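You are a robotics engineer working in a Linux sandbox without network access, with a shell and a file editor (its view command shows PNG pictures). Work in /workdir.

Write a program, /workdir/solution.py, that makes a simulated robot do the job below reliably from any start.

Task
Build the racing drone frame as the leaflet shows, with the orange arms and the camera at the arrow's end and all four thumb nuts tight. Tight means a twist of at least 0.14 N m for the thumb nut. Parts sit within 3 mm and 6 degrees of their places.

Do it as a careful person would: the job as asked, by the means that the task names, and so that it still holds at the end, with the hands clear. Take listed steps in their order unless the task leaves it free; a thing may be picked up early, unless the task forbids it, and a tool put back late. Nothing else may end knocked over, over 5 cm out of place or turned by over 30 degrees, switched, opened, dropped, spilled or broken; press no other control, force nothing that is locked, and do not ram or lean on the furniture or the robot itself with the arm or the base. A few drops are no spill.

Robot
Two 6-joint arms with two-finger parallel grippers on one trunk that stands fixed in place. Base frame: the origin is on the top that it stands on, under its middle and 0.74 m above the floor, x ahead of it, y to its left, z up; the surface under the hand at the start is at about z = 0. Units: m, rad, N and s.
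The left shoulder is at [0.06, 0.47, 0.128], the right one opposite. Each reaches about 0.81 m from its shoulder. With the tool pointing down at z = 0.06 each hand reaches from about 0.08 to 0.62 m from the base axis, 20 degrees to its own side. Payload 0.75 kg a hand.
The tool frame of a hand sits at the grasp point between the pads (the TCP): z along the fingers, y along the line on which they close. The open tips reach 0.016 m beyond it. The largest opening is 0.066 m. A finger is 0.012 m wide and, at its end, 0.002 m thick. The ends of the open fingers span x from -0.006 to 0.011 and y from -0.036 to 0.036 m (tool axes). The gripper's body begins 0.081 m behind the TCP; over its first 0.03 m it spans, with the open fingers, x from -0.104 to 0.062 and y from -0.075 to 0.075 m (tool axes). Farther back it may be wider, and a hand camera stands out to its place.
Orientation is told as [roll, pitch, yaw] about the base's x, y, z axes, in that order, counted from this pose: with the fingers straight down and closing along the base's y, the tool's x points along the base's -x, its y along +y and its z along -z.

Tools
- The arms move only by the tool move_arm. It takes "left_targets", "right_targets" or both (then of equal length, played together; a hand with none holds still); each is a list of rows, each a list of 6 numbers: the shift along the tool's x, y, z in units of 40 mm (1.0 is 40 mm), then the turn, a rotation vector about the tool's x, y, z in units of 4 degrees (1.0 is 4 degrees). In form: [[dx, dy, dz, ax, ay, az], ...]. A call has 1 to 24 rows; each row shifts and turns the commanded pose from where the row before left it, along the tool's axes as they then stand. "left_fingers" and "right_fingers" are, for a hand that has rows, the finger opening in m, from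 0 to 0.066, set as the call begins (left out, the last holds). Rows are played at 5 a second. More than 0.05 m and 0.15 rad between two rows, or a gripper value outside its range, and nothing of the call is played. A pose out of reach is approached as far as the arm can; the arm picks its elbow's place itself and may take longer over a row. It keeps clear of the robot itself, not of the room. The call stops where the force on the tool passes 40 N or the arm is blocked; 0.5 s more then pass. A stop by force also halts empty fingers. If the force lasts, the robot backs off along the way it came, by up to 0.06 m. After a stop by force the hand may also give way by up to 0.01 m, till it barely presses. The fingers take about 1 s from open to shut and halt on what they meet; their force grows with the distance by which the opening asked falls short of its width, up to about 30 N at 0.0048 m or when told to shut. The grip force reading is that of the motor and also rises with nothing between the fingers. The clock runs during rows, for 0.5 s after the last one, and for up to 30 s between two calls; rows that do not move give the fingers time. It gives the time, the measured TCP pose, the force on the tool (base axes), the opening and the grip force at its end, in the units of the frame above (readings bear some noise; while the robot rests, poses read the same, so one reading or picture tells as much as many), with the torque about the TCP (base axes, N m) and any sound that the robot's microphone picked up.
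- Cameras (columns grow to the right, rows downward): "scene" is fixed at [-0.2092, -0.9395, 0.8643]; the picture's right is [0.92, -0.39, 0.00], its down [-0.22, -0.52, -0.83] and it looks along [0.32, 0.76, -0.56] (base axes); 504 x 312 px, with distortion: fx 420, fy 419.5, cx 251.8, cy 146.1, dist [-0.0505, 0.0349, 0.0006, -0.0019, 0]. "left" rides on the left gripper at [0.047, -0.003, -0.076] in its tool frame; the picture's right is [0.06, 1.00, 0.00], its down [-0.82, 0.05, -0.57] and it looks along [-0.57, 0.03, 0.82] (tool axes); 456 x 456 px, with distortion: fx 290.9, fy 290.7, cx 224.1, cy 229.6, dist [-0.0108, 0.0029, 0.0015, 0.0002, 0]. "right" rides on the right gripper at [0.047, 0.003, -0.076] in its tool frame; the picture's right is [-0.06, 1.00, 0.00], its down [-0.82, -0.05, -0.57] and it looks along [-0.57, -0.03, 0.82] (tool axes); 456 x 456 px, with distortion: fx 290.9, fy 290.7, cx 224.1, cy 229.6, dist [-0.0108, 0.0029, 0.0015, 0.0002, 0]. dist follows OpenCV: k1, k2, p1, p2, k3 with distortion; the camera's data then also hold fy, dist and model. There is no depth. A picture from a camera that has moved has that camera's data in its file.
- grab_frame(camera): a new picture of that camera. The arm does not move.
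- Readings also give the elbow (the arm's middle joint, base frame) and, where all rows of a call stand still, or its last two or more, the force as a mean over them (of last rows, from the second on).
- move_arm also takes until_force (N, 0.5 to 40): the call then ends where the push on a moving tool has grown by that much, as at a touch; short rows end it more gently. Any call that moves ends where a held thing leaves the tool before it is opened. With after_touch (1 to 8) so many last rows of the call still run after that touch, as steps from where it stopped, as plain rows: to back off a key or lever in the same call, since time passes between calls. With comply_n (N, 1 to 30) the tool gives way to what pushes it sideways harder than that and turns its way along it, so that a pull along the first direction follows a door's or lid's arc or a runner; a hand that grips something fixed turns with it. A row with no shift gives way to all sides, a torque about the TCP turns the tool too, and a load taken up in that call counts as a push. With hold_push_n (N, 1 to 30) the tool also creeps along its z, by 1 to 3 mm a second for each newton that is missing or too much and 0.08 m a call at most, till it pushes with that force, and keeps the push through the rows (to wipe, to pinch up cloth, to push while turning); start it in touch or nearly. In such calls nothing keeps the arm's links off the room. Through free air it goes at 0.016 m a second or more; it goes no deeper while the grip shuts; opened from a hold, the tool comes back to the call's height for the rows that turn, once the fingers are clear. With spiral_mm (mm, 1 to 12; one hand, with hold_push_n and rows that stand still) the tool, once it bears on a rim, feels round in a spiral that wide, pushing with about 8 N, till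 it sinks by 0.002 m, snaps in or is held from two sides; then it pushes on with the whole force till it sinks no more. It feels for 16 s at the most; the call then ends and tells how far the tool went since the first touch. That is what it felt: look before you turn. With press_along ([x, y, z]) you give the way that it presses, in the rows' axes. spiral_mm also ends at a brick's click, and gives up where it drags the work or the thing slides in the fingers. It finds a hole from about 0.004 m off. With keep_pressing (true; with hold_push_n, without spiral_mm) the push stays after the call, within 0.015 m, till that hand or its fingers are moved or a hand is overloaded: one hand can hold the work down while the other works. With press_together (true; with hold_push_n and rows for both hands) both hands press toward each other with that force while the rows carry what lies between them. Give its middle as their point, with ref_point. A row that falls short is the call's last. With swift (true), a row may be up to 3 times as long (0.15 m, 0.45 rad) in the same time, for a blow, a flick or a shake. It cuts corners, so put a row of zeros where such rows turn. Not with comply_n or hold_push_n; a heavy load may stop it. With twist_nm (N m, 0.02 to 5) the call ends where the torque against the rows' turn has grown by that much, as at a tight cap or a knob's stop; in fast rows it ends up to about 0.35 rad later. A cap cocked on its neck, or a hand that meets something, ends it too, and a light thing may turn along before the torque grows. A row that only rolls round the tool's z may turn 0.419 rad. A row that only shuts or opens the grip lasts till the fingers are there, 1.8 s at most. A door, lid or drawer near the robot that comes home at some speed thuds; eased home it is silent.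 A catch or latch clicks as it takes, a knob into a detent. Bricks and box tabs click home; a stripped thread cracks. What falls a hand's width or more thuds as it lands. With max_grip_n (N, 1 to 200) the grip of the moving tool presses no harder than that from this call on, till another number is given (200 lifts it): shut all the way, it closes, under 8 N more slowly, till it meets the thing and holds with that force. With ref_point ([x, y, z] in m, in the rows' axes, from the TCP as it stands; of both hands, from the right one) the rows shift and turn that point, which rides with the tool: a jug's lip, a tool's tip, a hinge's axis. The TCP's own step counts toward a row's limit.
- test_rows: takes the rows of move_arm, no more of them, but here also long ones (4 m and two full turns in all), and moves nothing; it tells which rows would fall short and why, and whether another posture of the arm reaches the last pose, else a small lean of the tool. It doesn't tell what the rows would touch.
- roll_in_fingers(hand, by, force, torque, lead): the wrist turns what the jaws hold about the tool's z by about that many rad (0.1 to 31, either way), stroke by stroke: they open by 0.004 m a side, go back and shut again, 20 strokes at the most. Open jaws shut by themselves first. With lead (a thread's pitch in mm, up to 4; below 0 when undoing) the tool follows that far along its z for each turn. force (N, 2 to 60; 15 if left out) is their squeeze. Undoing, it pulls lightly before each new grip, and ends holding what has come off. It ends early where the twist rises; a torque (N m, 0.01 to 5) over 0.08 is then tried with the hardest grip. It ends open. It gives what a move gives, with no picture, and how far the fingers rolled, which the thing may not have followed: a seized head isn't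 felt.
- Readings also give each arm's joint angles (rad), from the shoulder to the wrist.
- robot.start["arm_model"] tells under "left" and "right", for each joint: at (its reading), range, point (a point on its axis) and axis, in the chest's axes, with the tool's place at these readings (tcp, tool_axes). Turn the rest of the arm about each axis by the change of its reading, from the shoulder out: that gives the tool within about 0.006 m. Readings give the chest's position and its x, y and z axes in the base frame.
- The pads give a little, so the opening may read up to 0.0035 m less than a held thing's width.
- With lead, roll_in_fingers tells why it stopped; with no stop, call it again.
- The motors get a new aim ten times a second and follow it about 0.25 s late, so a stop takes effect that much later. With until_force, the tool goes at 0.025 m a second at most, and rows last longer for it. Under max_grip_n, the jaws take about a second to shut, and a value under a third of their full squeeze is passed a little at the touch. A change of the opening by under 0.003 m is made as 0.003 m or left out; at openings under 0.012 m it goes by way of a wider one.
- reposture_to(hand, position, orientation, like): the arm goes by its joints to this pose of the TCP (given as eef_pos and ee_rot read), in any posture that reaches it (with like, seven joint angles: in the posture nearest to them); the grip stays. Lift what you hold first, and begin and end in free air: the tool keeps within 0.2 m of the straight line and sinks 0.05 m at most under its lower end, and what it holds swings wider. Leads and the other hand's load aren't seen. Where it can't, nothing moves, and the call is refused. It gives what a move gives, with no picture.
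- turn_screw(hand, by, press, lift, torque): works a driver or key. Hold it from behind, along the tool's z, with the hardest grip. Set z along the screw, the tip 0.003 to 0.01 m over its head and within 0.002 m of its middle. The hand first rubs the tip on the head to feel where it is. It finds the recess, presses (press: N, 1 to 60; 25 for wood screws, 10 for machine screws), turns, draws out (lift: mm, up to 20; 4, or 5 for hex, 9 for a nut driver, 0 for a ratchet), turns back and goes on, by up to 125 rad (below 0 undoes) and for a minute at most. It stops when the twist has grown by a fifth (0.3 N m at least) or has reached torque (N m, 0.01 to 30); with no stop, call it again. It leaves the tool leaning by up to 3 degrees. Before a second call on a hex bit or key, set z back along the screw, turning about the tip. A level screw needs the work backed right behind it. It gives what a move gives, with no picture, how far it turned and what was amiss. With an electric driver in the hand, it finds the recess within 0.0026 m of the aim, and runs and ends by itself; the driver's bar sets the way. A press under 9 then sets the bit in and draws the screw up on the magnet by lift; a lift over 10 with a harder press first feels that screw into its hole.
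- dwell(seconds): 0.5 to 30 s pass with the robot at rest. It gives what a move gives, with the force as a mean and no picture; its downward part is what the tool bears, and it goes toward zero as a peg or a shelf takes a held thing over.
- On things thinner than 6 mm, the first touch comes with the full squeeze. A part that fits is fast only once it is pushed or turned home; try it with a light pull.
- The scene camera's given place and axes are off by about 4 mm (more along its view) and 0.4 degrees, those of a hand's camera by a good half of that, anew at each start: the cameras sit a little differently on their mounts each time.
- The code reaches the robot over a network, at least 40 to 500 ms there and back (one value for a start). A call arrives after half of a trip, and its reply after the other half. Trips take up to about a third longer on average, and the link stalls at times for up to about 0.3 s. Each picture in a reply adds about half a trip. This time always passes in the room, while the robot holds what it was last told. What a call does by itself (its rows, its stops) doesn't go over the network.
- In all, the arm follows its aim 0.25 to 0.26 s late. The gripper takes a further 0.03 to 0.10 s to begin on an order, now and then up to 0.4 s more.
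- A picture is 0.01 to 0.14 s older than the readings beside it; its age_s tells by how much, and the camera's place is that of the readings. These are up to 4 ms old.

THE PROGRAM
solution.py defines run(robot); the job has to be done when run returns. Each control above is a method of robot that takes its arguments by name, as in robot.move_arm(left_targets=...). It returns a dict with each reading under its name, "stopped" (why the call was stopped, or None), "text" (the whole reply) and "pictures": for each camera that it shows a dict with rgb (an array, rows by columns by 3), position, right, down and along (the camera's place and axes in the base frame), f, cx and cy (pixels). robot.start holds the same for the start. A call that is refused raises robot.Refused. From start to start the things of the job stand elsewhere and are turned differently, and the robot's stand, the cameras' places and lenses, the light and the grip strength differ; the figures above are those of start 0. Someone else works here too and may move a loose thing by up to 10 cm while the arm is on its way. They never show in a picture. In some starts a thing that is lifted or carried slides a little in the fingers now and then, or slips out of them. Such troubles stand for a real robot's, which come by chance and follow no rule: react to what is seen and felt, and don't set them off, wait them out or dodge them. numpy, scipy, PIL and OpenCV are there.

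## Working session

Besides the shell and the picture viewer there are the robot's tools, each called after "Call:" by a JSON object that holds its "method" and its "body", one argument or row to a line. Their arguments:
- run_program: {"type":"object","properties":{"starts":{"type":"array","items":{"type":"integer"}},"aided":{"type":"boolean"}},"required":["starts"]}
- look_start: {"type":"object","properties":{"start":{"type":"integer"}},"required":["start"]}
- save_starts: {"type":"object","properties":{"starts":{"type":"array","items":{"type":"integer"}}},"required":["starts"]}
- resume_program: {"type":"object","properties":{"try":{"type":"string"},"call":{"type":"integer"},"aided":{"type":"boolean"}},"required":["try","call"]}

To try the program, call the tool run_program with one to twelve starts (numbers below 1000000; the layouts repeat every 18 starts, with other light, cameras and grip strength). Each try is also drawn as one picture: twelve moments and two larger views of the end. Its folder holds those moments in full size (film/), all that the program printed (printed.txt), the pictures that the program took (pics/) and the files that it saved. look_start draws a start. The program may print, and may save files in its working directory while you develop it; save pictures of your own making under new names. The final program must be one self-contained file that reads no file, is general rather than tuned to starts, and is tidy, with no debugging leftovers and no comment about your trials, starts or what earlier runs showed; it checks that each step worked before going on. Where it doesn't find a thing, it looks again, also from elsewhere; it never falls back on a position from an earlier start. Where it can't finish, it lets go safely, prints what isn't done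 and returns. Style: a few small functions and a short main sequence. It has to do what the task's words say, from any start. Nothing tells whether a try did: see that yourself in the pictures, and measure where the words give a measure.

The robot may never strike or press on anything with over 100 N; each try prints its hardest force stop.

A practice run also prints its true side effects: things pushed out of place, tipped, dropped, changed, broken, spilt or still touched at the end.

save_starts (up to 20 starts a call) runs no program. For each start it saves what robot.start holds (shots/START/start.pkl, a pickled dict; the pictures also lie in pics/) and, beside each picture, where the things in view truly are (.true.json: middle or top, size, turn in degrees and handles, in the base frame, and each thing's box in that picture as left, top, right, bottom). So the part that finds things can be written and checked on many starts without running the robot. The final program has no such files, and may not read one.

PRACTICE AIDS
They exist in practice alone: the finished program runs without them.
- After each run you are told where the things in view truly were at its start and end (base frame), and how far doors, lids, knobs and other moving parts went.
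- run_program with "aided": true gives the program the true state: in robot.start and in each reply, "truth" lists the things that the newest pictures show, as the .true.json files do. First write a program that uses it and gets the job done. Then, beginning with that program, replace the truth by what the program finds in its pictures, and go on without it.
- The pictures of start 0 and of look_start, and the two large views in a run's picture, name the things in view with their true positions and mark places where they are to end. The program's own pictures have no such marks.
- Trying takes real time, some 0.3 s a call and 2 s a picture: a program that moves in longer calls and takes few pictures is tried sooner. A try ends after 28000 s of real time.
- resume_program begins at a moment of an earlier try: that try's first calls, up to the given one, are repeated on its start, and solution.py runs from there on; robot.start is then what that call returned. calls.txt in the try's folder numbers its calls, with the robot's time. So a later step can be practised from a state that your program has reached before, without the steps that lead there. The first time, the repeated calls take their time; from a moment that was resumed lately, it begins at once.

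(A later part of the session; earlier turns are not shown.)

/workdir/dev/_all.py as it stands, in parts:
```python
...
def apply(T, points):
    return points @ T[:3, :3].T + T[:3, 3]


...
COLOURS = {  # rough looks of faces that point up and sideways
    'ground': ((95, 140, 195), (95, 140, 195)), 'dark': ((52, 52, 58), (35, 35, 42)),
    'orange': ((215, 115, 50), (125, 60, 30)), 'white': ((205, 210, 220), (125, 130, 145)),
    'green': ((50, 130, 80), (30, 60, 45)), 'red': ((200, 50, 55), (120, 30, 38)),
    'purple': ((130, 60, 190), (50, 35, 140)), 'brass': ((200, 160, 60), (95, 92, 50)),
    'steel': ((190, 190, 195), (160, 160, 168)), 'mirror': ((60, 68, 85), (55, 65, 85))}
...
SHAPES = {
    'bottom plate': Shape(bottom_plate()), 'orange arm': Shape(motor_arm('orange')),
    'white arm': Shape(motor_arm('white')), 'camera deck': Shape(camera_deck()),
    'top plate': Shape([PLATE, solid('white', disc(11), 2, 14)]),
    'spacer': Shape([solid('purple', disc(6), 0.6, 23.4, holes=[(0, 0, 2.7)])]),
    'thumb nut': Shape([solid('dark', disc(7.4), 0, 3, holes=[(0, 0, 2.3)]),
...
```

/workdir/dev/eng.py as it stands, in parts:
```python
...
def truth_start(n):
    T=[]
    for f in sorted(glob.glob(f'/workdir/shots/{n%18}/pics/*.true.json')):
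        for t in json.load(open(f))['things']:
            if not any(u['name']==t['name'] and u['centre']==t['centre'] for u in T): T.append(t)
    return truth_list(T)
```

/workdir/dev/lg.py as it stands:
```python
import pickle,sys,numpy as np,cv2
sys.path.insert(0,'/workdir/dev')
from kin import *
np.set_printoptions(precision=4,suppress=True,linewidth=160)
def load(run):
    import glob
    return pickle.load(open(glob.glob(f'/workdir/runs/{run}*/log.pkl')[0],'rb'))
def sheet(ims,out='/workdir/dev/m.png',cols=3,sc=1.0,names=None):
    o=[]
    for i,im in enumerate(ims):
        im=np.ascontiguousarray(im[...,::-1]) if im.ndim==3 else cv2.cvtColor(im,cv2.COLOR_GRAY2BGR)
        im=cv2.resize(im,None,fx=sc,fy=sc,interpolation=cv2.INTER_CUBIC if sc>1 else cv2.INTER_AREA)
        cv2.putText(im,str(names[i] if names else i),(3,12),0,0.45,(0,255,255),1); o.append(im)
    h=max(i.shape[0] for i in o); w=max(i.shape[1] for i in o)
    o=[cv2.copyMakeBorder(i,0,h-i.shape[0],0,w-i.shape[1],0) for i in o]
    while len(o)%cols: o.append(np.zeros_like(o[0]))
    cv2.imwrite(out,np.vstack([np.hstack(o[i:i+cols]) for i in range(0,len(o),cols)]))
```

```bash
cd /workdir; cat src/b_vision.py
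```

```text
# ---------------------------------------------------------------------------------- pictures

class View:
    """An undistorted picture, and the pixels in it that the fingers leave free."""

    def __init__(self, picture, fingers):
        self.focal = np.array([picture['f'], picture['fy']])
        self.centre = np.array([picture['cx'], picture['cy']])
        K = np.r_[np.c_[np.diag(self.focal), self.centre], [(0, 0, 1)]]
        size = picture['rgb'].shape[1::-1]
        maps = cv2.initUndistortRectifyMap(K, np.array(picture['dist'], float), None, K, size, cv2.CV_32F)
        rgb = cv2.remap(picture['rgb'].astype(np.float32), *maps, cv2.INTER_CUBIC, borderMode=cv2.BORDER_REPLICATE)
        self.rgb = cv2.GaussianBlur(rgb, (0, 0), 0.7)
        self.free = np.pad(np.ones(np.subtract(size[::-1], 8), np.uint8), 4)
        for corners in fingers:
            hull = cv2.convexHull(self.pixels(corners).round().astype(np.int32))
            cv2.fillConvexPoly(self.free, hull, 0)
            cv2.polylines(self.free, [hull], True, 0, 7)

    def pixels(self, points):
        return points[..., :2] / np.maximum(points[..., 2:], 1) * self.focal + self.centre

    def rays(self, pixels):
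        return unit(np.c_[(pixels - self.centre) / self.focal, np.ones(len(pixels))])

    def shows(self, pixels):
        return sample(self.free, pixels[None], cv2.INTER_NEAREST)[0] > 0

    def jacobian(self, Z, points, direction):
        """How far the points of a part at pose Z move along an image direction, per twist of the part."""
        seen = apply(Z, points)
        across = direction * self.focal / seen[:, 2:]
        pull = np.c_[across, -(across * seen[:, :2]).sum(1) / seen[:, 2]] @ Z[:3, :3]
        return np.c_[pull, np.cross(points, pull)]


def sample(image, pixels, mode=cv2.INTER_LINEAR):
    return cv2.remap(image, pixels.astype(np.float32), None, mode)


def render(scene, rays, up):
    """Distance and expected colour along camera rays; the scene lists (shape, pose in the camera)."""
    depth, colour = np.full(len(rays), np.inf), np.tile(np.array(COLOURS['ground'][0], float), (len(rays), 1))
    for shape, Z in scene:
        found, index, normal = shape.cast(inv(Z)[:3, 3], rays @ Z[:3, :3])
        hit = found < depth
        top, side = np.array([COLOURS[s.colour] for s in shape.solids], float)[index[hit]].transpose(1, 0, 2)
        shade = side + (top - side) * np.clip(normal[hit] @ (up @ Z[:3, :3]), 0, 1)[:, None]
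        colour[hit] = shade * np.where(normal[hit].any(1), 1, 0.4)[:, None]
        depth[hit] = found[hit]
    return depth, colour


Outline = namedtuple('Outline', 'points normals contrast weights')


def outline(view, shape, Z, others, up):
    """The edge points of a part that should show, with their image normals and colour steps."""
    edges = shape.edges
    to_eye = inv(Z)[:3, 3] - edges[:, :3]
    front, other_front = ((to_eye * edges[:, k:k + 3]).sum(1) > 0 for k in (6, 9))
    edges = edges[(front != other_front) | (front & (edges[:, 13] > 0))]
    edges = edges[view.shows(view.pixels(apply(Z, edges[:, :3])))]
    seen = apply(Z, edges[:, :3])
    pixels = view.pixels(seen)
    along = view.pixels(apply(Z, edges[:, :3] + edges[:, 3:6] * edges[:, 12:13])) - pixels
    normals = unit(along)[:, ::-1] * (1, -1)
    depth, colour = render([(shape, Z)] + others, view.rays(np.r_[pixels + normals, pixels - normals]), up)
    contrast = np.subtract(*np.split(colour, 2))
    shown = (np.abs(depth.reshape(2, -1) - norm(seen, axis=1)) < 4).any(0) & (norm(contrast, axis=1) > 55)
    weights = np.minimum(norm(along, axis=1) / 5, 1)
    return Outline(edges[shown, :3], normals[shown], contrast[shown], weights[shown])


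def edge_score(view, edges, pixels, reach):
    """For several sets of pixels: how much of the outline has its colour step there."""
    step = sample(view.rgb, pixels + reach * edges.normals) - sample(view.rgb, pixels - reach * edges.normals)
    match = np.einsum('snc,nc->sn', step, edges.contrast / (edges.contrast ** 2).sum(1, keepdims=True))
    return (np.clip(match, -0.2, 0.7) * sample(view.free, pixels, cv2.INTER_NEAREST)) @ edges.weights / edges.weights.sum()


def search(view, edges, Z, spread):
    """The pose near Z, within the covariance `spread`, at which the outline fits best."""
    edges = Outline(*(column[::len(edges.points) // 120 + 1] for column in edges))
    pixels = view.pixels(apply(Z, edges.points))
    motion = np.stack([view.jacobian(Z, edges.points, axis) for axis in np.eye(2)], axis=1)
    root = np.linalg.cholesky(spread + 1e-10 * np.eye(6))
    blur = np.sqrt(((motion @ root) ** 2).sum(2).mean())
    random, best, scale = np.random.default_rng(0), np.zeros((1, 6)), 1.3
    while blur * scale > 1.5:
        guesses = best[random.integers(len(best), size=1500)] + scale * random.normal(size=(1500, 6))
        scores = edge_score(view, edges, pixels + np.tensordot(guesses @ root.T, motion, (1, 2)),
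                            np.clip(blur * scale / 3, 1.5, 5))
        best = guesses[np.argsort(0.002 * (guesses ** 2).sum(1) - scores)[:12]]
        scale *= 0.4
    return Z @ pose(*root @ best[0])


def edge_offsets(view, edges, Z, reach):
    """How far along its normal each edge lies from the model's, and how clearly it shows (0 to 1)."""
    steps = np.arange(-reach - 1, reach + 1.01, 0.25)
    lines = view.pixels(apply(Z, edges.points))[:, None] + steps[:, None] * edges.normals[:, None]
    profile = np.einsum('nsc,nc->ns', sample(view.rgb, lines, cv2.INTER_CUBIC), unit(edges.contrast))
    rise = profile[:, 6:] - profile[:, :-6]
    before, middle, after, steps = rise[:, :-2], rise[:, 1:-1], rise[:, 2:], steps[4:-4]
    peaks = np.where((middle >= before) & (middle > after), middle * np.exp(-(steps / reach) ** 2), 0)
    best = np.arange(len(peaks)), peaks.argmax(1)
    bend = np.minimum((before - 2 * middle + after)[best], -1e-6)
    clear = np.clip(peaks[best] / (3 + 0.05 * norm(edges.contrast, axis=1)) - 0.4, 0, 1)
    return steps[best[1]] + np.clip(0.125 * (before - after)[best] / bend, -0.2, 0.2), clear


Fit = namedtuple('Fit', 'pose information pull match')


def fit(view, shape, Z, spread, others, up):
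    """Fits a part near the pose Z. Gives None where too little of it is in sight."""
    edges = outline(view, shape, Z, others, up)
    if edges.weights.sum() < 6:
        return None
    start, Z = Z, search(view, edges, Z, spread)
    prior = np.diag(np.r_[np.zeros(6), 16])  # the seventh unknown is how far bright areas bleed into dark ones
    prior[:6, :6] = inv(4 * spread + np.diag([0.1] * 3 + [1e-5] * 3))
    for stage, reach in enumerate((4, 3, 2.5, 2, 2)):
        if stage in (0, 2):
            edges = outline(view, shape, Z, others, up)
            if edges.weights.sum() < 6:
                return None
        offsets, clear = edge_offsets(view, edges, Z, reach)
        J = np.c_[view.jacobian(Z, edges.points, edges.normals), np.sign(edges.contrast.sum(1))]
        step = np.zeros(7)
        for scale in (reach / 2, reach / 3, reach / 4):
            weights = 4 * edges.weights * clear / (1 + ((offsets - J @ step) / scale) ** 2)
            A, b = J.T @ (J * weights[:, None]), J.T @ (weights * offsets)
            step = np.linalg.solve(A + prior, b - prior @ np.r_[twist(inv(start) @ Z), 0])
        b = b + A[:, :6] @ twist(inv(start) @ Z)
        Z = Z @ pose(*step[:6])
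    match = edges.weights @ (clear * (np.abs(offsets - J @ step) < 1.1)) / edges.weights.sum()
    bleed = A[:6, 6] / (A[6, 6] + prior[6, 6])
    return Fit(Z, A[:6, :6] - np.outer(bleed, A[6, :6]), b[:6] - bleed * b[6], match)
```

```bash
cd /workdir; cat src/c_filter.py src/d_hand.py
```

```text
# ---------------------------------------------------------------------------------- belief

class Belief:
    """A Kalman filter over the errors of its members. Each member has `at` and `correct`."""

    def __init__(self):
        self.covariance, self.members = np.zeros((0, 0)), []

    def add(self, member, sigmas):
        member.at = slice(len(self.covariance), len(self.covariance) + len(sigmas))
        self.covariance = np.pad(self.covariance, (0, len(sigmas)))
        self.members.append(member)
        self.loosen(member, sigmas)

    def loosen(self, member, sigmas, keep=1.0):
        """Keeps a share of the member's present error and adds a new one."""
        self.covariance[member.at] *= np.reshape(keep, (-1, 1))
        self.covariance[:, member.at] *= keep
        self.covariance[member.at, member.at] += np.diag(np.square(sigmas))

    def rows(self, member, block):
        rows = np.zeros((6, len(self.covariance)))
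        rows[:, member.at] = block
        return rows

    def spread(self, rows):
        return rows @ self.covariance @ rows.T

    def update(self, rows, information, pull):
        """Takes in a measurement of the twist `rows @ error`, given in information form."""
        gain = self.covariance @ rows.T @ inv(np.eye(6) + information @ self.spread(rows))
        self.covariance -= gain @ information @ rows @ self.covariance
        self.covariance = (self.covariance + self.covariance.T) / 2
        for member in self.members:
            member.correct(gain[member.at] @ pull)


ON_TABLE = np.array([8, 8, 0.2, 0.002, 0.002, 0.1])


class Part:
    """A thing on the table or in a hand. `local` is its pose there."""

    def __init__(self, belief, kind, where):
        self.belief, self.kind, self.shape = belief, kind, SHAPES[kind]
        self.local, self.hand = where, None
        belief.add(self, ON_TABLE)

    def correct(self, step):
        self.local = nudged(self.local, step)

    def pose(self):
        return self.hand.tool() @ self.local if self.hand else self.local

    def rows(self):
        """How the filter's errors move the part, as a twist in the base frame."""
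        parent = self.hand.tool() if self.hand else np.eye(4)
        own = self.belief.rows(self, adjoint(parent @ pose(*self.local[:3, 3])))
        return own + self.hand.rows() if self.hand else own


# ---------------------------------------------------------------------------------- arms

UPPER_ARM, ELBOW_BEND, FOREARM, WRIST_TO_TCP = 305.85, 0.196, 300, 200
JOINT_AXES = 2, 1, 1, 2, 1, 2
LINKS = [np.eye(4), pose(ry=ELBOW_BEND) @ pose(z=UPPER_ARM) @ pose(ry=-ELBOW_BEND), pose(z=FOREARM),
         np.eye(4), np.eye(4), pose(z=WRIST_TO_TCP)]


def forward(shoulder, joints):
    """The tool's pose, and the twist in the base frame that each joint gives it."""
    T, screws = pose(*shoulder), []
    for angle, axis, link in zip(joints, JOINT_AXES, LINKS):
        screws.append(np.r_[np.cross(T[:3, 3], T[:3, axis]), T[:3, axis]])
        T = T @ pose(0, 0, 0, *angle * np.eye(3)[axis]) @ link
    return T, np.transpose(screws)


def inverse(shoulder, T):
    """The joints for a tool pose, elbow up. Out of reach, the arm points at it stretched."""
    x, y, z = T[:3, 3] - WRIST_TO_TCP * T[:3, 2] - shoulder
    span = (x * x + y * y + z * z - UPPER_ARM ** 2 - FOREARM ** 2) / (2 * UPPER_ARM * FOREARM)
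    bend = np.arccos(np.clip(span, -1, 1))
    waist = np.arctan2(y, x)
    lean = np.arctan2(np.hypot(x, y), z) - np.arctan2(FOREARM * np.sin(bend), UPPER_ARM + FOREARM * np.cos(bend))
    W = (pose(rz=waist) @ pose(ry=lean + bend))[:3, :3].T @ T[:3, :3]
    return np.array([waist, lean - ELBOW_BEND, bend + ELBOW_BEND,
                     np.arctan2(W[1, 2], W[0, 2]), np.arccos(W[2, 2]), np.arctan2(W[2, 1], -W[2, 0])])


JOINT_ERROR = np.array([0.015, 0.015, 0.02, 0.04, 0.04, 0.04])
JOINT_DRIFT = np.array([0.003, 0.004, 0.006, 0.008, 0.01, 0.006])
MOUNT_ERROR = np.array([2, 2, 3, 0.005, 0.005, 0.005])


class Arm:
    """What is believed of an arm: a fixed and a drifting offset of its joints, and its camera's mount."""

    def __init__(self, belief, side, start):
        self.belief, self.side = belief, side
        model = start['arm_model'][side]
        self.shoulder = 1000 * np.add(model['point'][1], start['chest position'])
        self.limits = np.delete(model['range'], 2, axis=0)
        self.offset, self.drift = np.zeros(6), np.zeros(6)
        self.joints = inverse(self.shoulder, self.read_pose(start))
        picture = start['pictures'][side]
        camera = pose(*1000 * np.array(picture['position']))
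        camera[:3, :3] = Rotation.from_matrix(np.c_[picture['right'], picture['down'], picture['along']]).as_matrix()
        self.mount = inv(self.read_pose(start)) @ camera
        belief.add(self, np.r_[JOINT_ERROR, JOINT_DRIFT, MOUNT_ERROR])
        self.take(start)

    def read_pose(self, reply):
        turn = Rotation.from_euler('xyz', reply[self.side + '_ee_rot']).as_rotvec()
        return pose(*1000 * np.array(reply[self.side + '_eef_pos']), *turn) @ DOWN

    def take(self, reply):
        """Takes in the readings after a move; the farther it went, the less the old drift holds."""
        joints = inverse(self.shoulder, self.read_pose(reply))
        keep = np.exp(-norm((joints - self.joints) * (1, 1, 1, 1, 1, 0.1)) ** 1.5 - 0.001)
        self.belief.loosen(self, np.r_[np.zeros(6), JOINT_DRIFT * np.sqrt(1 - keep ** 2), np.zeros(6)],
                           np.repeat([1, keep, 1], 6))
        self.drift *= keep
        self.joints, self.opening = joints, 1000 * reply[self.side + '_grip_width']

    def correct(self, step):
        self.offset += step[:6]
        self.drift += step[6:12]
        self.mount = nudged(self.mount, step[12:])

    def tool(self):
        return forward(self.shoulder, self.joints + self.offset + self.drift)[0]

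    def camera(self):
        return self.tool() @ self.mount

    def rows(self, of_camera=False):
        """How the filter's errors move the tool or its camera, as a twist in the base frame."""
        tool, screws = forward(self.shoulder, self.joints + self.offset + self.drift)
        return self.belief.rows(self, np.c_[screws, screws, of_camera * adjoint(tool @ pose(*self.mount[:3, 3]))])


DEAD_BAND = np.array([0.003, 0.017, 0.008, 0.003, 0.004, 0.004])
OPEN = 66


def leg(shoulder, start, goal):
    """Tool poses along a straight line, with the wrist rolling evenly between its end stops."""
    first, last = inverse(shoulder, start), inverse(shoulder, goal)
    count = int(norm(goal[:3, 3] - start[:3, 3]) / 45) + 1
    while True:
        poses = [start]
        for share in np.arange(1, count + 1) / count:
            joints = first + share * (last - first)
            T = forward(shoulder, joints)[0]
            T[:3, 3] = start[:3, 3] + share * (goal[:3, 3] - start[:3, 3])
            poses.append(T @ pose(rz=joints[5] - inverse(shoulder, T)[5]))
        turn = max(norm(twist(inv(a) @ b)[3:]) for a, b in zip(poses, poses[1:]))
        if turn < 0.145:
            return poses[1:]
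        count = int(count * turn / 0.14) + 1


class Hand(Arm):
    """Moves an arm to true poses, making up for its joints' offsets, sag and friction."""

    def __init__(self, robot, belief, side):
        super().__init__(belief, side, robot.start)
        self.robot = robot
        self.aim, self.lag = self.read_pose(robot.start), np.zeros(6)

    def joints_for(self, tool):
        return inverse(self.shoulder, tool) - self.offset - self.drift

    def slack(self, tool):
        """How far, in rad, a pose keeps the joints from their ends and the elbow from stretching."""
        joints = self.joints_for(tool)
        return min((joints - self.limits[:, 0]).min(), (self.limits[:, 1] - joints).min(), joints[2] - 0.45)

    def play(self, poses, opening=None, **options):
        """Sends the aim through these poses. Tells whether it got to the end."""
        rows = [(twist(inv(a) @ b) / np.repeat([40, np.radians(4)], 3)).tolist() for a, b in zip([self.aim] + poses, poses)]
        if opening is not None:
            options[self.side + '_fingers'] = min(opening, OPEN) / 1000
        for first in range(0, len(rows), 24):
            reply = self.robot.move_arm(**{self.side + '_targets': rows[first:first + 24]}, **options)
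            self.take(reply)
            if reply['stopped']:
                self.aim = self.read_pose(reply)
                return False
        self.aim = poses[-1]
        return True

    def go(self, *tools, opening=None, learn=0.6, **options):
        """Moves along straight legs. The share `learn` of the last miss is taken for lag."""
        poses, before = [self.aim], self.joints
        for tool in tools:
            joints = self.joints_for(tool)
            command = joints + self.lag + DEAD_BAND * np.tanh((joints - before) / 0.002)
            command = np.clip(command, *(self.limits + (0.01, -0.01)).T)
            poses += leg(self.shoulder, poses[-1], forward(self.shoulder, command)[0])
            before = joints
        arrived = self.play(poses[1:], opening, **options)
        self.lag += arrived * learn * np.clip(joints - self.joints, -0.03, 0.03)
        return arrived

    def grip(self, opening, **options):
        self.play([self.aim], opening, **options)

    def view(self, picture=None):
        picture = picture or self.robot.grab_frame(camera=self.side)['pictures'][self.side]
        fingers = [finger(self.opening, side) for side in (1, -1)]
        return View(picture, [apply(inv(self.mount), np.r_[f.low, f.high]) for f in fingers])
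```

```bash
cd /workdir; cat dev/eng.py dev/rec.py dev/q1.py dev/t1.py
```

```text
import glob,pickle,json,time,sys
_src=''.join(open(f).read() for f in sorted(glob.glob('/workdir/src/[a-z]_*.py')))
open('/workdir/dev/_all.py','w').write(_src)
exec(compile(_src,'/workdir/dev/_all.py','exec'))
from lg import sheet,load
np.set_printoptions(precision=3,suppress=True,linewidth=170)
def overlay(view,items,up,sc=2,crop=False):
    im=cv2.resize(np.clip(view.rgb,0,255).astype(np.uint8),None,fx=sc,fy=sc,interpolation=cv2.INTER_CUBIC); U=[]
    for i,(shape,Z) in enumerate(items):
        e=outline(view,shape,Z,items[:i]+items[i+1:],up)
        if not len(e.points): continue
        off,cl=edge_offsets(view,e,Z,2); u=view.pixels(apply(Z,e.points)); U.append(u)
        for p,o,c in zip(u,off,cl): cv2.circle(im,tuple((((p+.5)*sc-.5)*16).astype(int)),12,(0,255,0) if c>.4 and abs(o)<0.9 else (255,0,0),-1,cv2.LINE_AA,4)
    if crop and U:
        lo=np.clip(U[0].min(0)-10,0,456).astype(int)*sc; hi=np.clip(U[0].max(0)+10,0,456).astype(int)*sc; im=im[lo[1]:hi[1],lo[0]:hi[0]]
    return im
def truth_pose(t,kind):
    x,y=np.array(t['centre'][:2])*1e3; a=np.radians(t['yaw'])
    if kind=='bottom plate': return pose(x,y,rz=a-pi/2)@pose(-16)
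    if kind=='camera deck': return pose(x,y,rz=a-pi/2)@pose(-9)
    if kind.endswith('arm'): return pose(x,y,rz=a)@pose(-34,0,1)@pose(ry=-0.03)
    if kind=='leaflet': return pose(x,y,rz=a+pi/2)
    return pose(x,y,rz=a)
def truth_list(things):
    arms=sorted([t for t in things if t['name']=='motor arm'],key=lambda t:t['centre'][0]); out=[]
    for t in things:
        k=t['name']
        if k=='motor arm': k='orange arm' if arms.index(t)<2 else 'white arm'
        if k=='racing frame leaflet': k='leaflet'
        if k in SHAPES: out.append((k,truth_pose(t,k)))
    return out
def truth_start(n):
    T=[]
    for f in sorted(glob.glob(f'/workdir/shots/{n%18}/pics/*.true.json')):
        for t in json.load(open(f))['things']:
            if not any(u['name']==t['name'] and u['centre']==t['centre'] for u in T): T.append(t)
    return truth_list(T)

# ---- dev only
import pickle, time, traceback
np.set_printoptions(precision=2,suppress=True,linewidth=170)
class Rec:
    def __init__(s,robot): s.r=robot; s.start=robot.start; s.log=[]; s.Refused=robot.Refused; s.t0=time.time()
    def __getattr__(s,name):
        f=getattr(s.r,name)
        def g(**k):
            r=f(**k); s.log.append((name,k,r)); return r
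        return g
    def dump(s):
        pickle.dump((s.start,s.log),open('log.pkl','wb')); print('calls',len(s.log),'pics',sum(e[0]=='grab_frame' for e in s.log),'real',round(time.time()-s.t0),'cpu',round(time.process_time()))
SURVEY=[(360,480,-30),(380,270,-60),(360,180,0),(180,60,120),(200,240,60)]
def run(robot):
    robot=Rec(robot); B=Belief(); H=[Hand(robot,B,s) for s in('left','right')]
    H[1].go(pose(260,-470,250)@DOWN)
    for h,m in zip(H,(1,-1)):
        for x,y,a in SURVEY:
            h.go(pose(x,m*y,250,rz=m*np.radians(a))@DOWN@pose(ry=0.26)); h.view()
        h.go(pose(260,m*470,250)@DOWN)
    robot.dump()
from eng import *
FLOOR=np.diag(np.square([.15,.15,.15,.002,.002,.002]))
def see(B,arm,view,shape,T,rows,others,name):
    C=arm.camera(); Z=inv(C)@T; H=adjoint(inv(T))@(rows-arm.rows(True)); S=B.spread(H); t0=time.time()
    f=fit(view,shape,Z,S,[(s,inv(C)@X) for s,X in others],C[2,:3])
    if f is None: return None
    d=twist(inv(Z)@f.pose); print(f'  {name:13s} m {f.match:.2f} d',d[:3].round(1),(d[3:]*1e3).round(0),'sd',np.sqrt(np.diag(S))[:3].round(1),(np.sqrt(np.diag(S))[3:]*1e3).round(0),f'{time.time()-t0:.2f}s') if V else 0
    if f.match>0.5:
        soft=inv(np.eye(6)+f.information@FLOOR); B.update(H,soft@f.information,soft@f.pull)
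    return f
def calib(B,arm,pic):
    v=View(pic,[]); fs=Shape([finger(arm.opening,s) for s in(1,-1)])
    return see(B,arm,v,fs,arm.tool(),arm.rows(),[],'fingers')
def mkview(arm,pic): return View(pic,[apply(inv(arm.mount),np.r_[f.low,f.high]) for f in (finger(arm.opening,s) for s in(1,-1))])
V=1
if __name__=='__main__':
    run,n=sys.argv[1],int(sys.argv[2]); st,L=load(run); B=Belief(); A={s:Arm(B,s,st) for s in('left','right')}
    for s,a in A.items(): calib(B,a,st['pictures'][s]); print(a.mount[:3,3])
    parts=[Part(B,k,T) for k,T in truth_start(n) if k!='leaflet']; ims=[]
    for p in parts: B.loosen(p,ON_TABLE*[.3,.3,1,1,1,.3],0)
    for e in [e for e in L if e[0]=='pic'][int(sys.argv[3]):int(sys.argv[4])]:
        a=A[e[1]]; a.take(e[3]); v=mkview(a,e[4]['pictures'][e[1]]); print(e[1],e[2])
        near=sorted([p for p in parts if norm(p.pose()[:3,3]-a.camera()[:3,3])<260],key=lambda p:('plate' not in p.kind and 'deck' not in p.kind,norm(p.pose()[:3,3]-a.tool()[:3,3])))
        for p in near: see(B,a,v,p.shape,p.pose(),p.rows(),[(o.shape,o.pose()) for o in near if o is not p],p.kind)
        C=a.camera(); ims.append(overlay(v,[(p.shape,inv(C)@p.pose()) for p in near],C[2,:3])[:640])
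    for s,a in A.items(): print(s,a.offset,a.drift,a.mount[:3,3])
    sheet(ims[-4:],cols=2)
```

```bash
cd /workdir; cat dev/lg.py; cat dev/t3.py; ls runs/009_start100 runs/009_start100/pics | head -40; cat shots/0/pics/*scene*.true.json | head -c 2500
```

```text
import pickle,sys,numpy as np,cv2
sys.path.insert(0,'/workdir/dev')
from kin import *
np.set_printoptions(precision=4,suppress=True,linewidth=160)
def load(run):
    import glob
    return pickle.load(open(glob.glob(f'/workdir/runs/{run}*/log.pkl')[0],'rb'))
def sheet(ims,out='/workdir/dev/m.png',cols=3,sc=1.0,names=None):
    o=[]
    for i,im in enumerate(ims):
        im=np.ascontiguousarray(im[...,::-1]) if im.ndim==3 else cv2.cvtColor(im,cv2.COLOR_GRAY2BGR)
        im=cv2.resize(im,None,fx=sc,fy=sc,interpolation=cv2.INTER_CUBIC if sc>1 else cv2.INTER_AREA)
        cv2.putText(im,str(names[i] if names else i),(3,12),0,0.45,(0,255,255),1); o.append(im)
    h=max(i.shape[0] for i in o); w=max(i.shape[1] for i in o)
    o=[cv2.copyMakeBorder(i,0,h-i.shape[0],0,w-i.shape[1],0) for i in o]
    while len(o)%cols: o.append(np.zeros_like(o[0]))
    cv2.imwrite(out,np.vstack([np.hstack(o[i:i+cols]) for i in range(0,len(o),cols)]))
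from eng import *
from scipy.spatial import cKDTree
OBS=pickle.load(open('obs.pkl','rb'))
def m_base(g):
    S=box(-g['h'],g['h'],-g['h'],g['h'],g['r']); t=g['t']
    s=[solid('dark',S,0,t),solid('dark',box(30,g['tl'],-g['tw'],g['tw'],5),0,t),solid('orange',strip((g['a0'],g['aw']),(g['a1'],g['aw'])),t,t+.2),solid('orange',strip((g['a1'],g['ah']),(g['a2'],.1)),t,t+.2)]
    for b in g['b']*CORNERS:
        sh=disc(g['br'],*b,12); th=disc(g['tr'],*b,12); s+=[solid('mirror',sh,t,g['z1']),solid('steel',th,g['z1'],g['z2']),solid('steel',th,g['z2'],g['z3'],disc(g['tip'],*b,12))]
    return s
def m_deck(g):
    b=box(-g['s'],g['s'],-g['s'],g['s'])
    return [solid('dark',box(-g['h'],g['h'],-g['h'],g['h'],g['r']),0,g['t'],holes=np.c_[g['b']*CORNERS,[g['hr']]*4]),solid('dark',b,g['t'],g['sz']-1.5),solid('green',b,g['sz']-1.5,g['sz']),solid('red',box(g['c0'],g['c1'],-g['cw'],g['cw'],2),g['cb'],g['cz']),solid('dark',box(g['c1'],g['l1'],-g['lw'],g['lw']),g['lb'],g['lz'])]
def m_top(g): return [solid('dark',box(-g['h'],g['h'],-g['h'],g['h'],g['r']),0,g['t'],holes=np.c_[g['b']*CORNERS,[g['hr']]*4]),solid('white',disc(g['kr']),g['t'],g['kz'],disc(g['kt']))]
def m_arm(g,c='orange'):
    t=g['t']; mo=disc(g['mr'],g['m'])
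    return [solid(c,strip((g['x0'],g['rw']-1.7),(g['x0']+1.7,g['rw']),(g['x1'],g['rw']),(g['x2'],g['bw'])),0,t,holes=[(g['hx'],0,g['hr']),(g['pin'],0,g['pr'])]),solid(c,strip((g['x2'],g['bw']),(g['x3'],g['bw'])),0,t),solid(c,strip((g['x3'],g['bw']),(g['x4'],g['pw']),(g['x5'],g['pw']),(g['x6'],g['ew'])),0,t),
      solid('white',strip((g['k0'],g['kw']),(g['k1'],g['kw'])),t,g['kz']),solid('dark',strip((g['k1'],g['cw']),(66,g['cw'])),t,g['cz']),solid('dark',strip((g['t0'],g['tw']),(g['t1'],g['tw'])),0,g['tz']),solid('dark',mo,t,g['mz0']),solid('steel',mo,g['mz0'],g['mz']),solid('steel',disc(2.3,g['m'],0,8),g['mz'],g['sz'])]
def m_sp(g): return [solid('purple',disc(g['r']),0,g['h'],holes=[(0,0,g['hr'])])]
def m_nut(g): return [solid('dark',disc(g['cr']),0,g['c'],holes=[(0,0,g['hr'])]),solid('brass',disc(g['r']),g['c'],g['h'],holes=[(0,0,g['hr'])])]
M={'bottom plate':(m_base,dict(h=42,r=7,t=3,tl=74,tw=13,a0=54,a1=62,a2=72.2,aw=3.1,ah=8.2,b=32,br=2.5,tr=2.5,z1=39,z2=46.5,z3=50,tip=1.3),['b']),
'camera deck':(m_deck,dict(h=42,r=7,t=2.5,b=32,hr=2.8,s=15,sz=19.5,c0=34.3,c1=52,cw=9.3,cb=2.6,cz=21,l1=60,lw=5.5,lb=6,lz=17),['b']),
'top plate':(m_top,dict(h=42,r=7,t=2.5,b=32,hr=2.8,kr=11,kt=11,kz=15),['b']),
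'orange arm':(m_arm,dict(x0=-26,rw=8,x1=12.4,x2=21,bw=6.5,x3=58,x4=68,pw=15,x5=87.5,x6=96,ew=6.5,t=8,hx=0,hr=2.75,pin=-18,pr=2.3,k0=15,k1=22,kw=4,kz=10.6,cw=2.8,cz=9.5,t0=41,t1=44,tw=7,tz=9.5,m=79.2,mr=13.7,mz0=24.4,mz=26.4,sz=41.5),['x0','x6']),
'spacer':(m_sp,dict(r=6,h=24,hr=3.4),['r']),'thumb nut':(m_nut,dict(cr=6.5,c=3,r=9.7,h=13,hr=2.5),['r'])}
for kind in sys.argv[1:]:
    mk,g,fixed=M[kind]; g=dict(g); free=[k for k in g if k not in fixed]; O=[]; cnt={}
    for k,vd,Z,up,run,Z2 in OBS:
        if k==kind:
            cnt[run]=cnt.get(run,0)+1
            if run=='005' and cnt[run]>14: continue
            v=View.__new__(View); v.__dict__=vd; O.append([v,Z,up,Z2])
    for it in range(4):
        g={k:v+1.234e-4*(i+1) for i,(k,v) in enumerate(g.items())}
        sh=Shape(mk(g)); tree=cKDTree(sh.edges[:,:3]); dP=[]
        for k in free:
            e=Shape(mk({**g,k:g[k]+1e-6})).edges; dP.append((e[:,:3]-sh.edges[:,:3])/1e-6)
        dP=np.array(dP); nf=len(free)+1; H=np.eye(nf)*1.0; b=np.zeros(nf); ms=[]; b[:-1]=[M[kind][1][k]-g[k] for k in free]
        for o in O:
            v,Z,up,Z2=o; f=fit(v,sh,Z,np.diag(np.square([1,1,1,.01,.01,.01])),[],up)
            if f is None: continue
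            o[1]=Z=f.pose; ms.append(f.match); e=outline(v,sh,Z,[],up); off,cl=edge_offsets(v,e,Z,3); ix=tree.query(e.points)[1]
            Jp=v.jacobian(Z,e.points,e.normals); Jg=np.c_[np.einsum('knc,nc->nk',dP[:,ix],Jp[:,:3]),np.sign(e.contrast.sum(1))]; w=4*e.weights*cl/(1+(off/.7)**2)
            A=Jp.T@(Jp*w[:,None])+np.diag([.01,.01,.01,3e3,3e3,3e3]); Bm=Jp.T@(Jg*w[:,None]); H+=Jg.T@(Jg*w[:,None])-Bm.T@inv(A)@Bm; b+=Jg.T@(w*off)-Bm.T@inv(A)@(Jp.T@(w*off))
        x=np.linalg.solve(H,b); sd=np.sqrt(np.diag(inv(H)))
        for k,d in zip(free,x): g[k]+=d
    print(kind,len(O),'match',np.mean(ms).round(3),'bleed',x[-1].round(2),' '.join(f'{k}={g[k]:.2f}±{s:.2f}' for k,s in zip(free,sd)))
    ims=[overlay(v,[(sh,Z)],up,4,True) for v,Z,up,_ in sorted(O,key=lambda o:norm(o[1][:3,3]))[:24:4]]; sheet(ims,out=f'm_{kind[:3]}.png',cols=3,sc=0.6)
runs/009_start100:
calls.txt
film
film.png
log.pkl
pics
printed.txt
solution.py

runs/009_start100/pics:
000_left.json
000_left.png
000_right.json
000_right.png
000_scene.json
000_scene.png
003_left.json
003_left.png
006_left.json
006_left.png
008_left.json
008_left.png
012_left.json
012_left.png
016_left.json
016_left.png
020_right.json
020_right.png
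022_right.json
022_right.png
025_right.json
025_right.png
029_right.json
029_right.png
033_right.json
033_right.png
{"time_s": 0.0, "things": [{"name": "bottom plate", "centre": [0.113, 0.211, 0.025], "size": [0.084, 0.116, 0.05], "yaw": -11.0, "tilt": 0, "foot_top_z": [0.0, 0.05], "box": [196, 141, 222, 171]}, {"name": "motor arm", "centre": [0.209, 0.285, 0.021], "size": [0.122, 0.031, 0.045], "yaw": 86.0, "tilt": 3, "foot_top_z": [-0.005, 0.046], "box": [220, 128, 234, 154]}, {"name": "motor arm", "centre": [0.282, 0.319, 0.021], "size": [0.122, 0.031, 0.045], "yaw": -92.0, "tilt": 3, "foot_top_z": [-0.005, 0.046], "box": [236, 126, 252, 143]}, {"name": "motor arm", "centre": [0.336, 0.325, 0.021], "size": [0.122, 0.031, 0.045], "yaw": -95.0, "tilt": 3, "foot_top_z": [-0.005, 0.046], "box": [248, 123, 263, 139]}, {"name": "motor arm", "centre": [0.395, 0.321, 0.021], "size": [0.122, 0.031, 0.045], "yaw": 92.0, "tilt": 3, "foot_top_z": [-0.005, 0.046], "box": [261, 114, 273, 131]}, {"name": "camera deck", "centre": [0.33, 0.119, 0.011], "size": [0.084, 0.102, 0.022], "yaw": 147.0, "tilt": 0, "foot_top_z": [0.0, 0.022], "box": [263, 156, 279, 171]}, {"name": "top plate", "centre": [0.176, 0.032, 0.008], "size": [0.084, 0.084, 0.016], "yaw": 46.0, "tilt": 0, "foot_top_z": [0.0, 0.016], "box": [229, 177, 262, 198]}, {"name": "spacer", "centre": [0.465, -0.285, 0.012], "size": [0.012, 0.012, 0.024], "yaw": -144.0, "tilt": 0, "foot_top_z": [0.0, 0.024], "box": [379, 220, 385, 228]}, {"name": "spacer", "centre": [0.372, -0.208, 0.012], "size": [0.012, 0.012, 0.024], "yaw": 68.0, "tilt": 0, "foot_top_z": [0.0, 0.024], "box": [337, 211, 342, 221]}, {"name": "spacer", "centre": [0.11, -0.155, 0.012], "size": [0.012, 0.012, 0.024], "yaw": 154.0, "tilt": 0, "foot_top_z": [0.0, 0.024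], "box": [247, 225, 251, 234]}, {"name": "spacer", "centre": [0.16, -0.132, 0.012], "size": [0.012, 0.012, 0.024], "yaw": 109.0, "tilt": 0, "foot_top_z": [0.0, 0.024], "box": [260, 215, 264, 224]}, {"name": "thumb nut", "centre": [0.155, -0.167, 0.007], "size": [0.019, 0.02, 0.013], "yaw": -90.0, "tilt": 0, "foot_top_z": [0.0, 0.013], "box": [261, 225, 269, 233]}, {"name": "thumb nut", "centre": [0.329, -0.207, 0.007], "size": [0.019, 0.02, 0.013], "yaw": -123.0, "tilt": 0, "foot_top_z": [0.0, 0.013], "box": [322, 217, 330, 224]}, {"name": "thumb nut", "centre": [0.329, -0.25, 0.007], "size": [0.019, 0.02, 0.013], "yaw": -89.0, "tilt": 0, "foot_top_z": [0.0, 0.013], "box": [331, 227, 338, 235]}, {"name": "thumb nut", "centre": [0.4, -0.165, 0.007], "size": [0.019, 0.02, 0.013], "yaw": -113.0, "tilt":
```

View /workdir/start0/pics/000_scene.png

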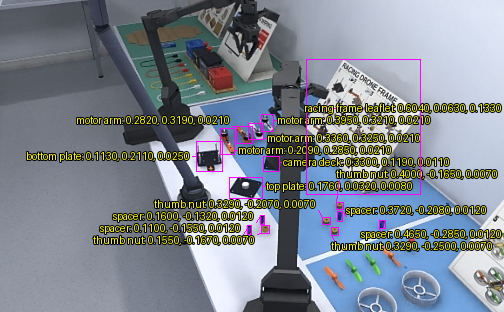

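```bash
cd /workdir/dev; cat > s1.py <<'E'
from eng import *
st,L=load(sys.argv[1]); ims=[list(r['pictures'].values())[0]['rgb'] for n,k,r in L if n=='grab_frame']
sheet(ims,cols=4,sc=0.9)
E
python s1.py 009_start103
```

```text
(no output)
```

View /workdir/dev/m.png

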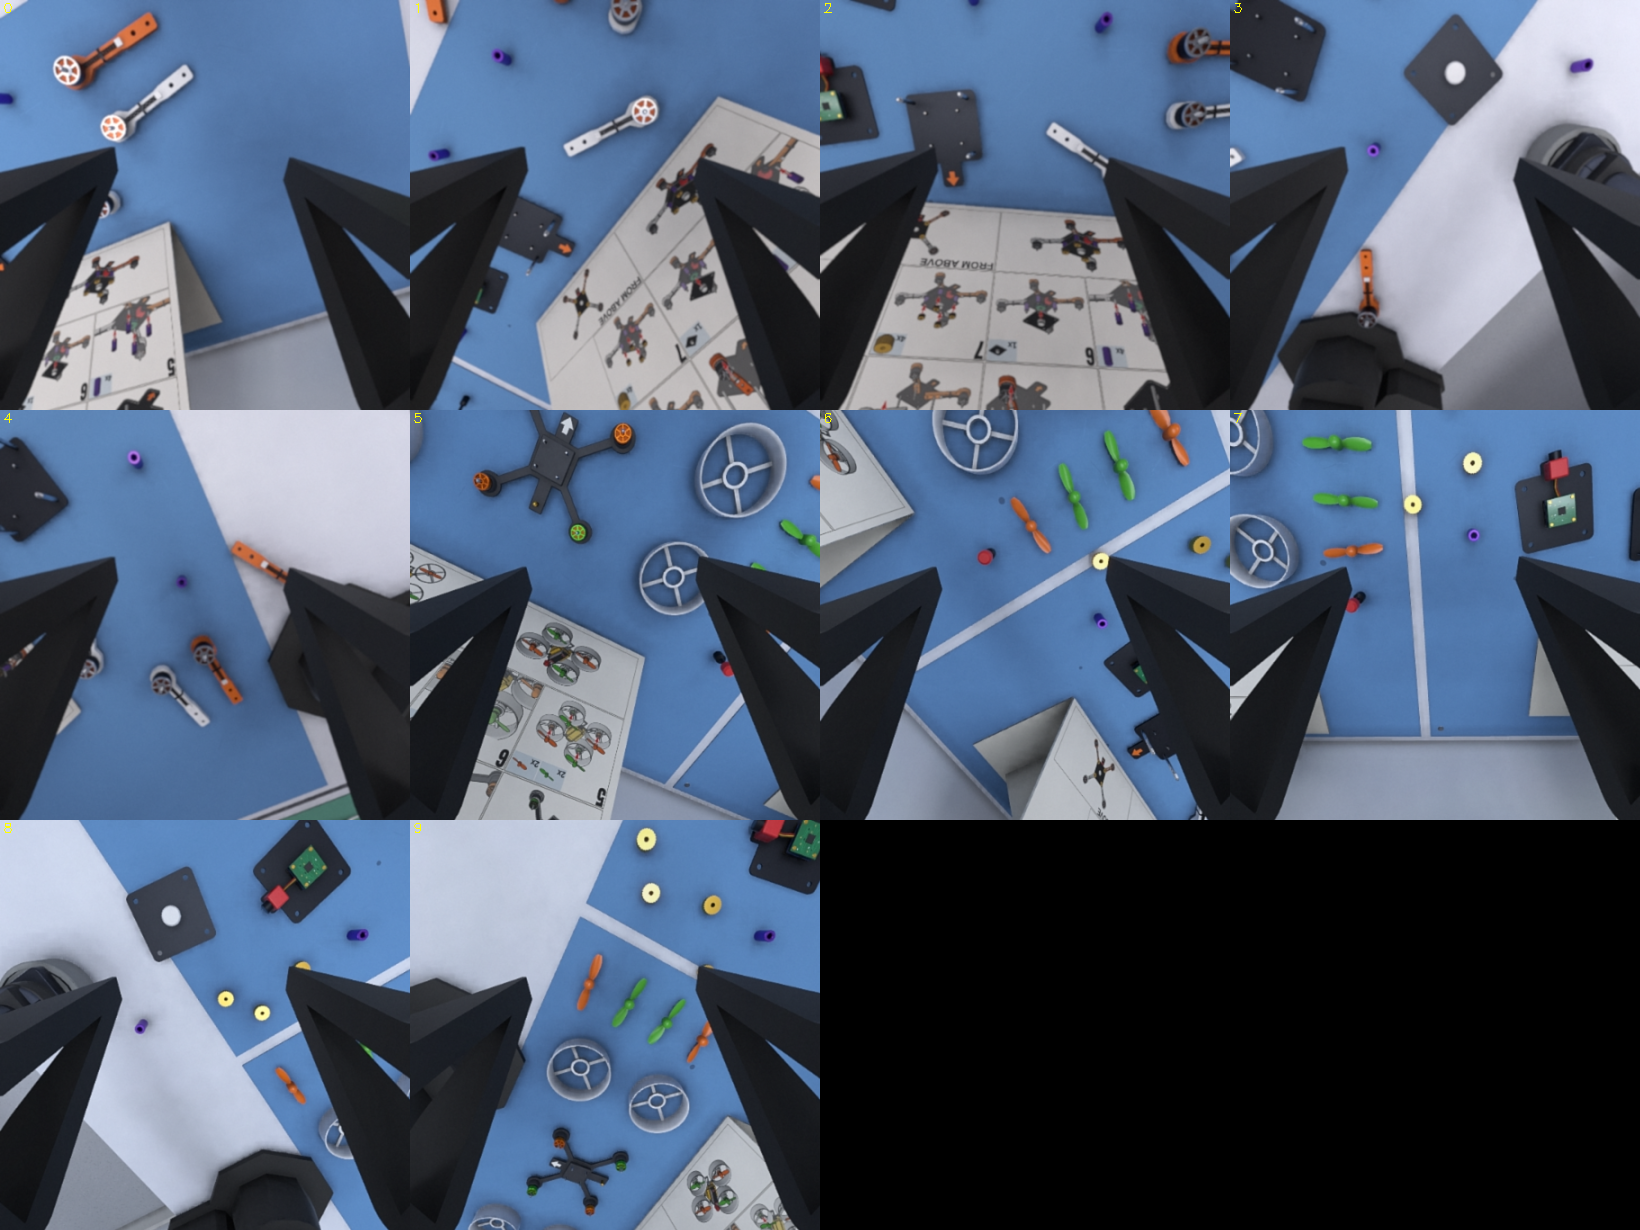

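```bash
cd /workdir/dev; cat > s2.py <<'E'
from eng import *
ims=[]
for n in range(18):
    im=np.full((260,420,3),235,np.uint8); P=lambda p:np.c_[(620-p[:,1])/3,(720-p[:,0])/3].round().astype(np.int32)
    for s in(470,-470): cv2.circle(im,tuple(P(np.array([[60,s]]))[0]),590//3,(180,180,180),1); cv2.circle(im,tuple(P(np.array([[60,s]]))[0]),30,(80,80,80),1)
    cv2.circle(im,tuple(P(np.zeros((1,2)))[0]),13,(80,80,80),-1)
    for k,T in truth_start(n):
        for s in SHAPES[k].solids:
            c=COLOURS[s.colour][0]; c=(150,150,170) if s.colour=='white' else c
            cv2.fillConvexPoly(im,cv2.convexHull(P(apply(T,s.low))),c)
    ims.append(im)
sheet(ims,cols=4)
E
python s2.py
```

```text
(no output)
```

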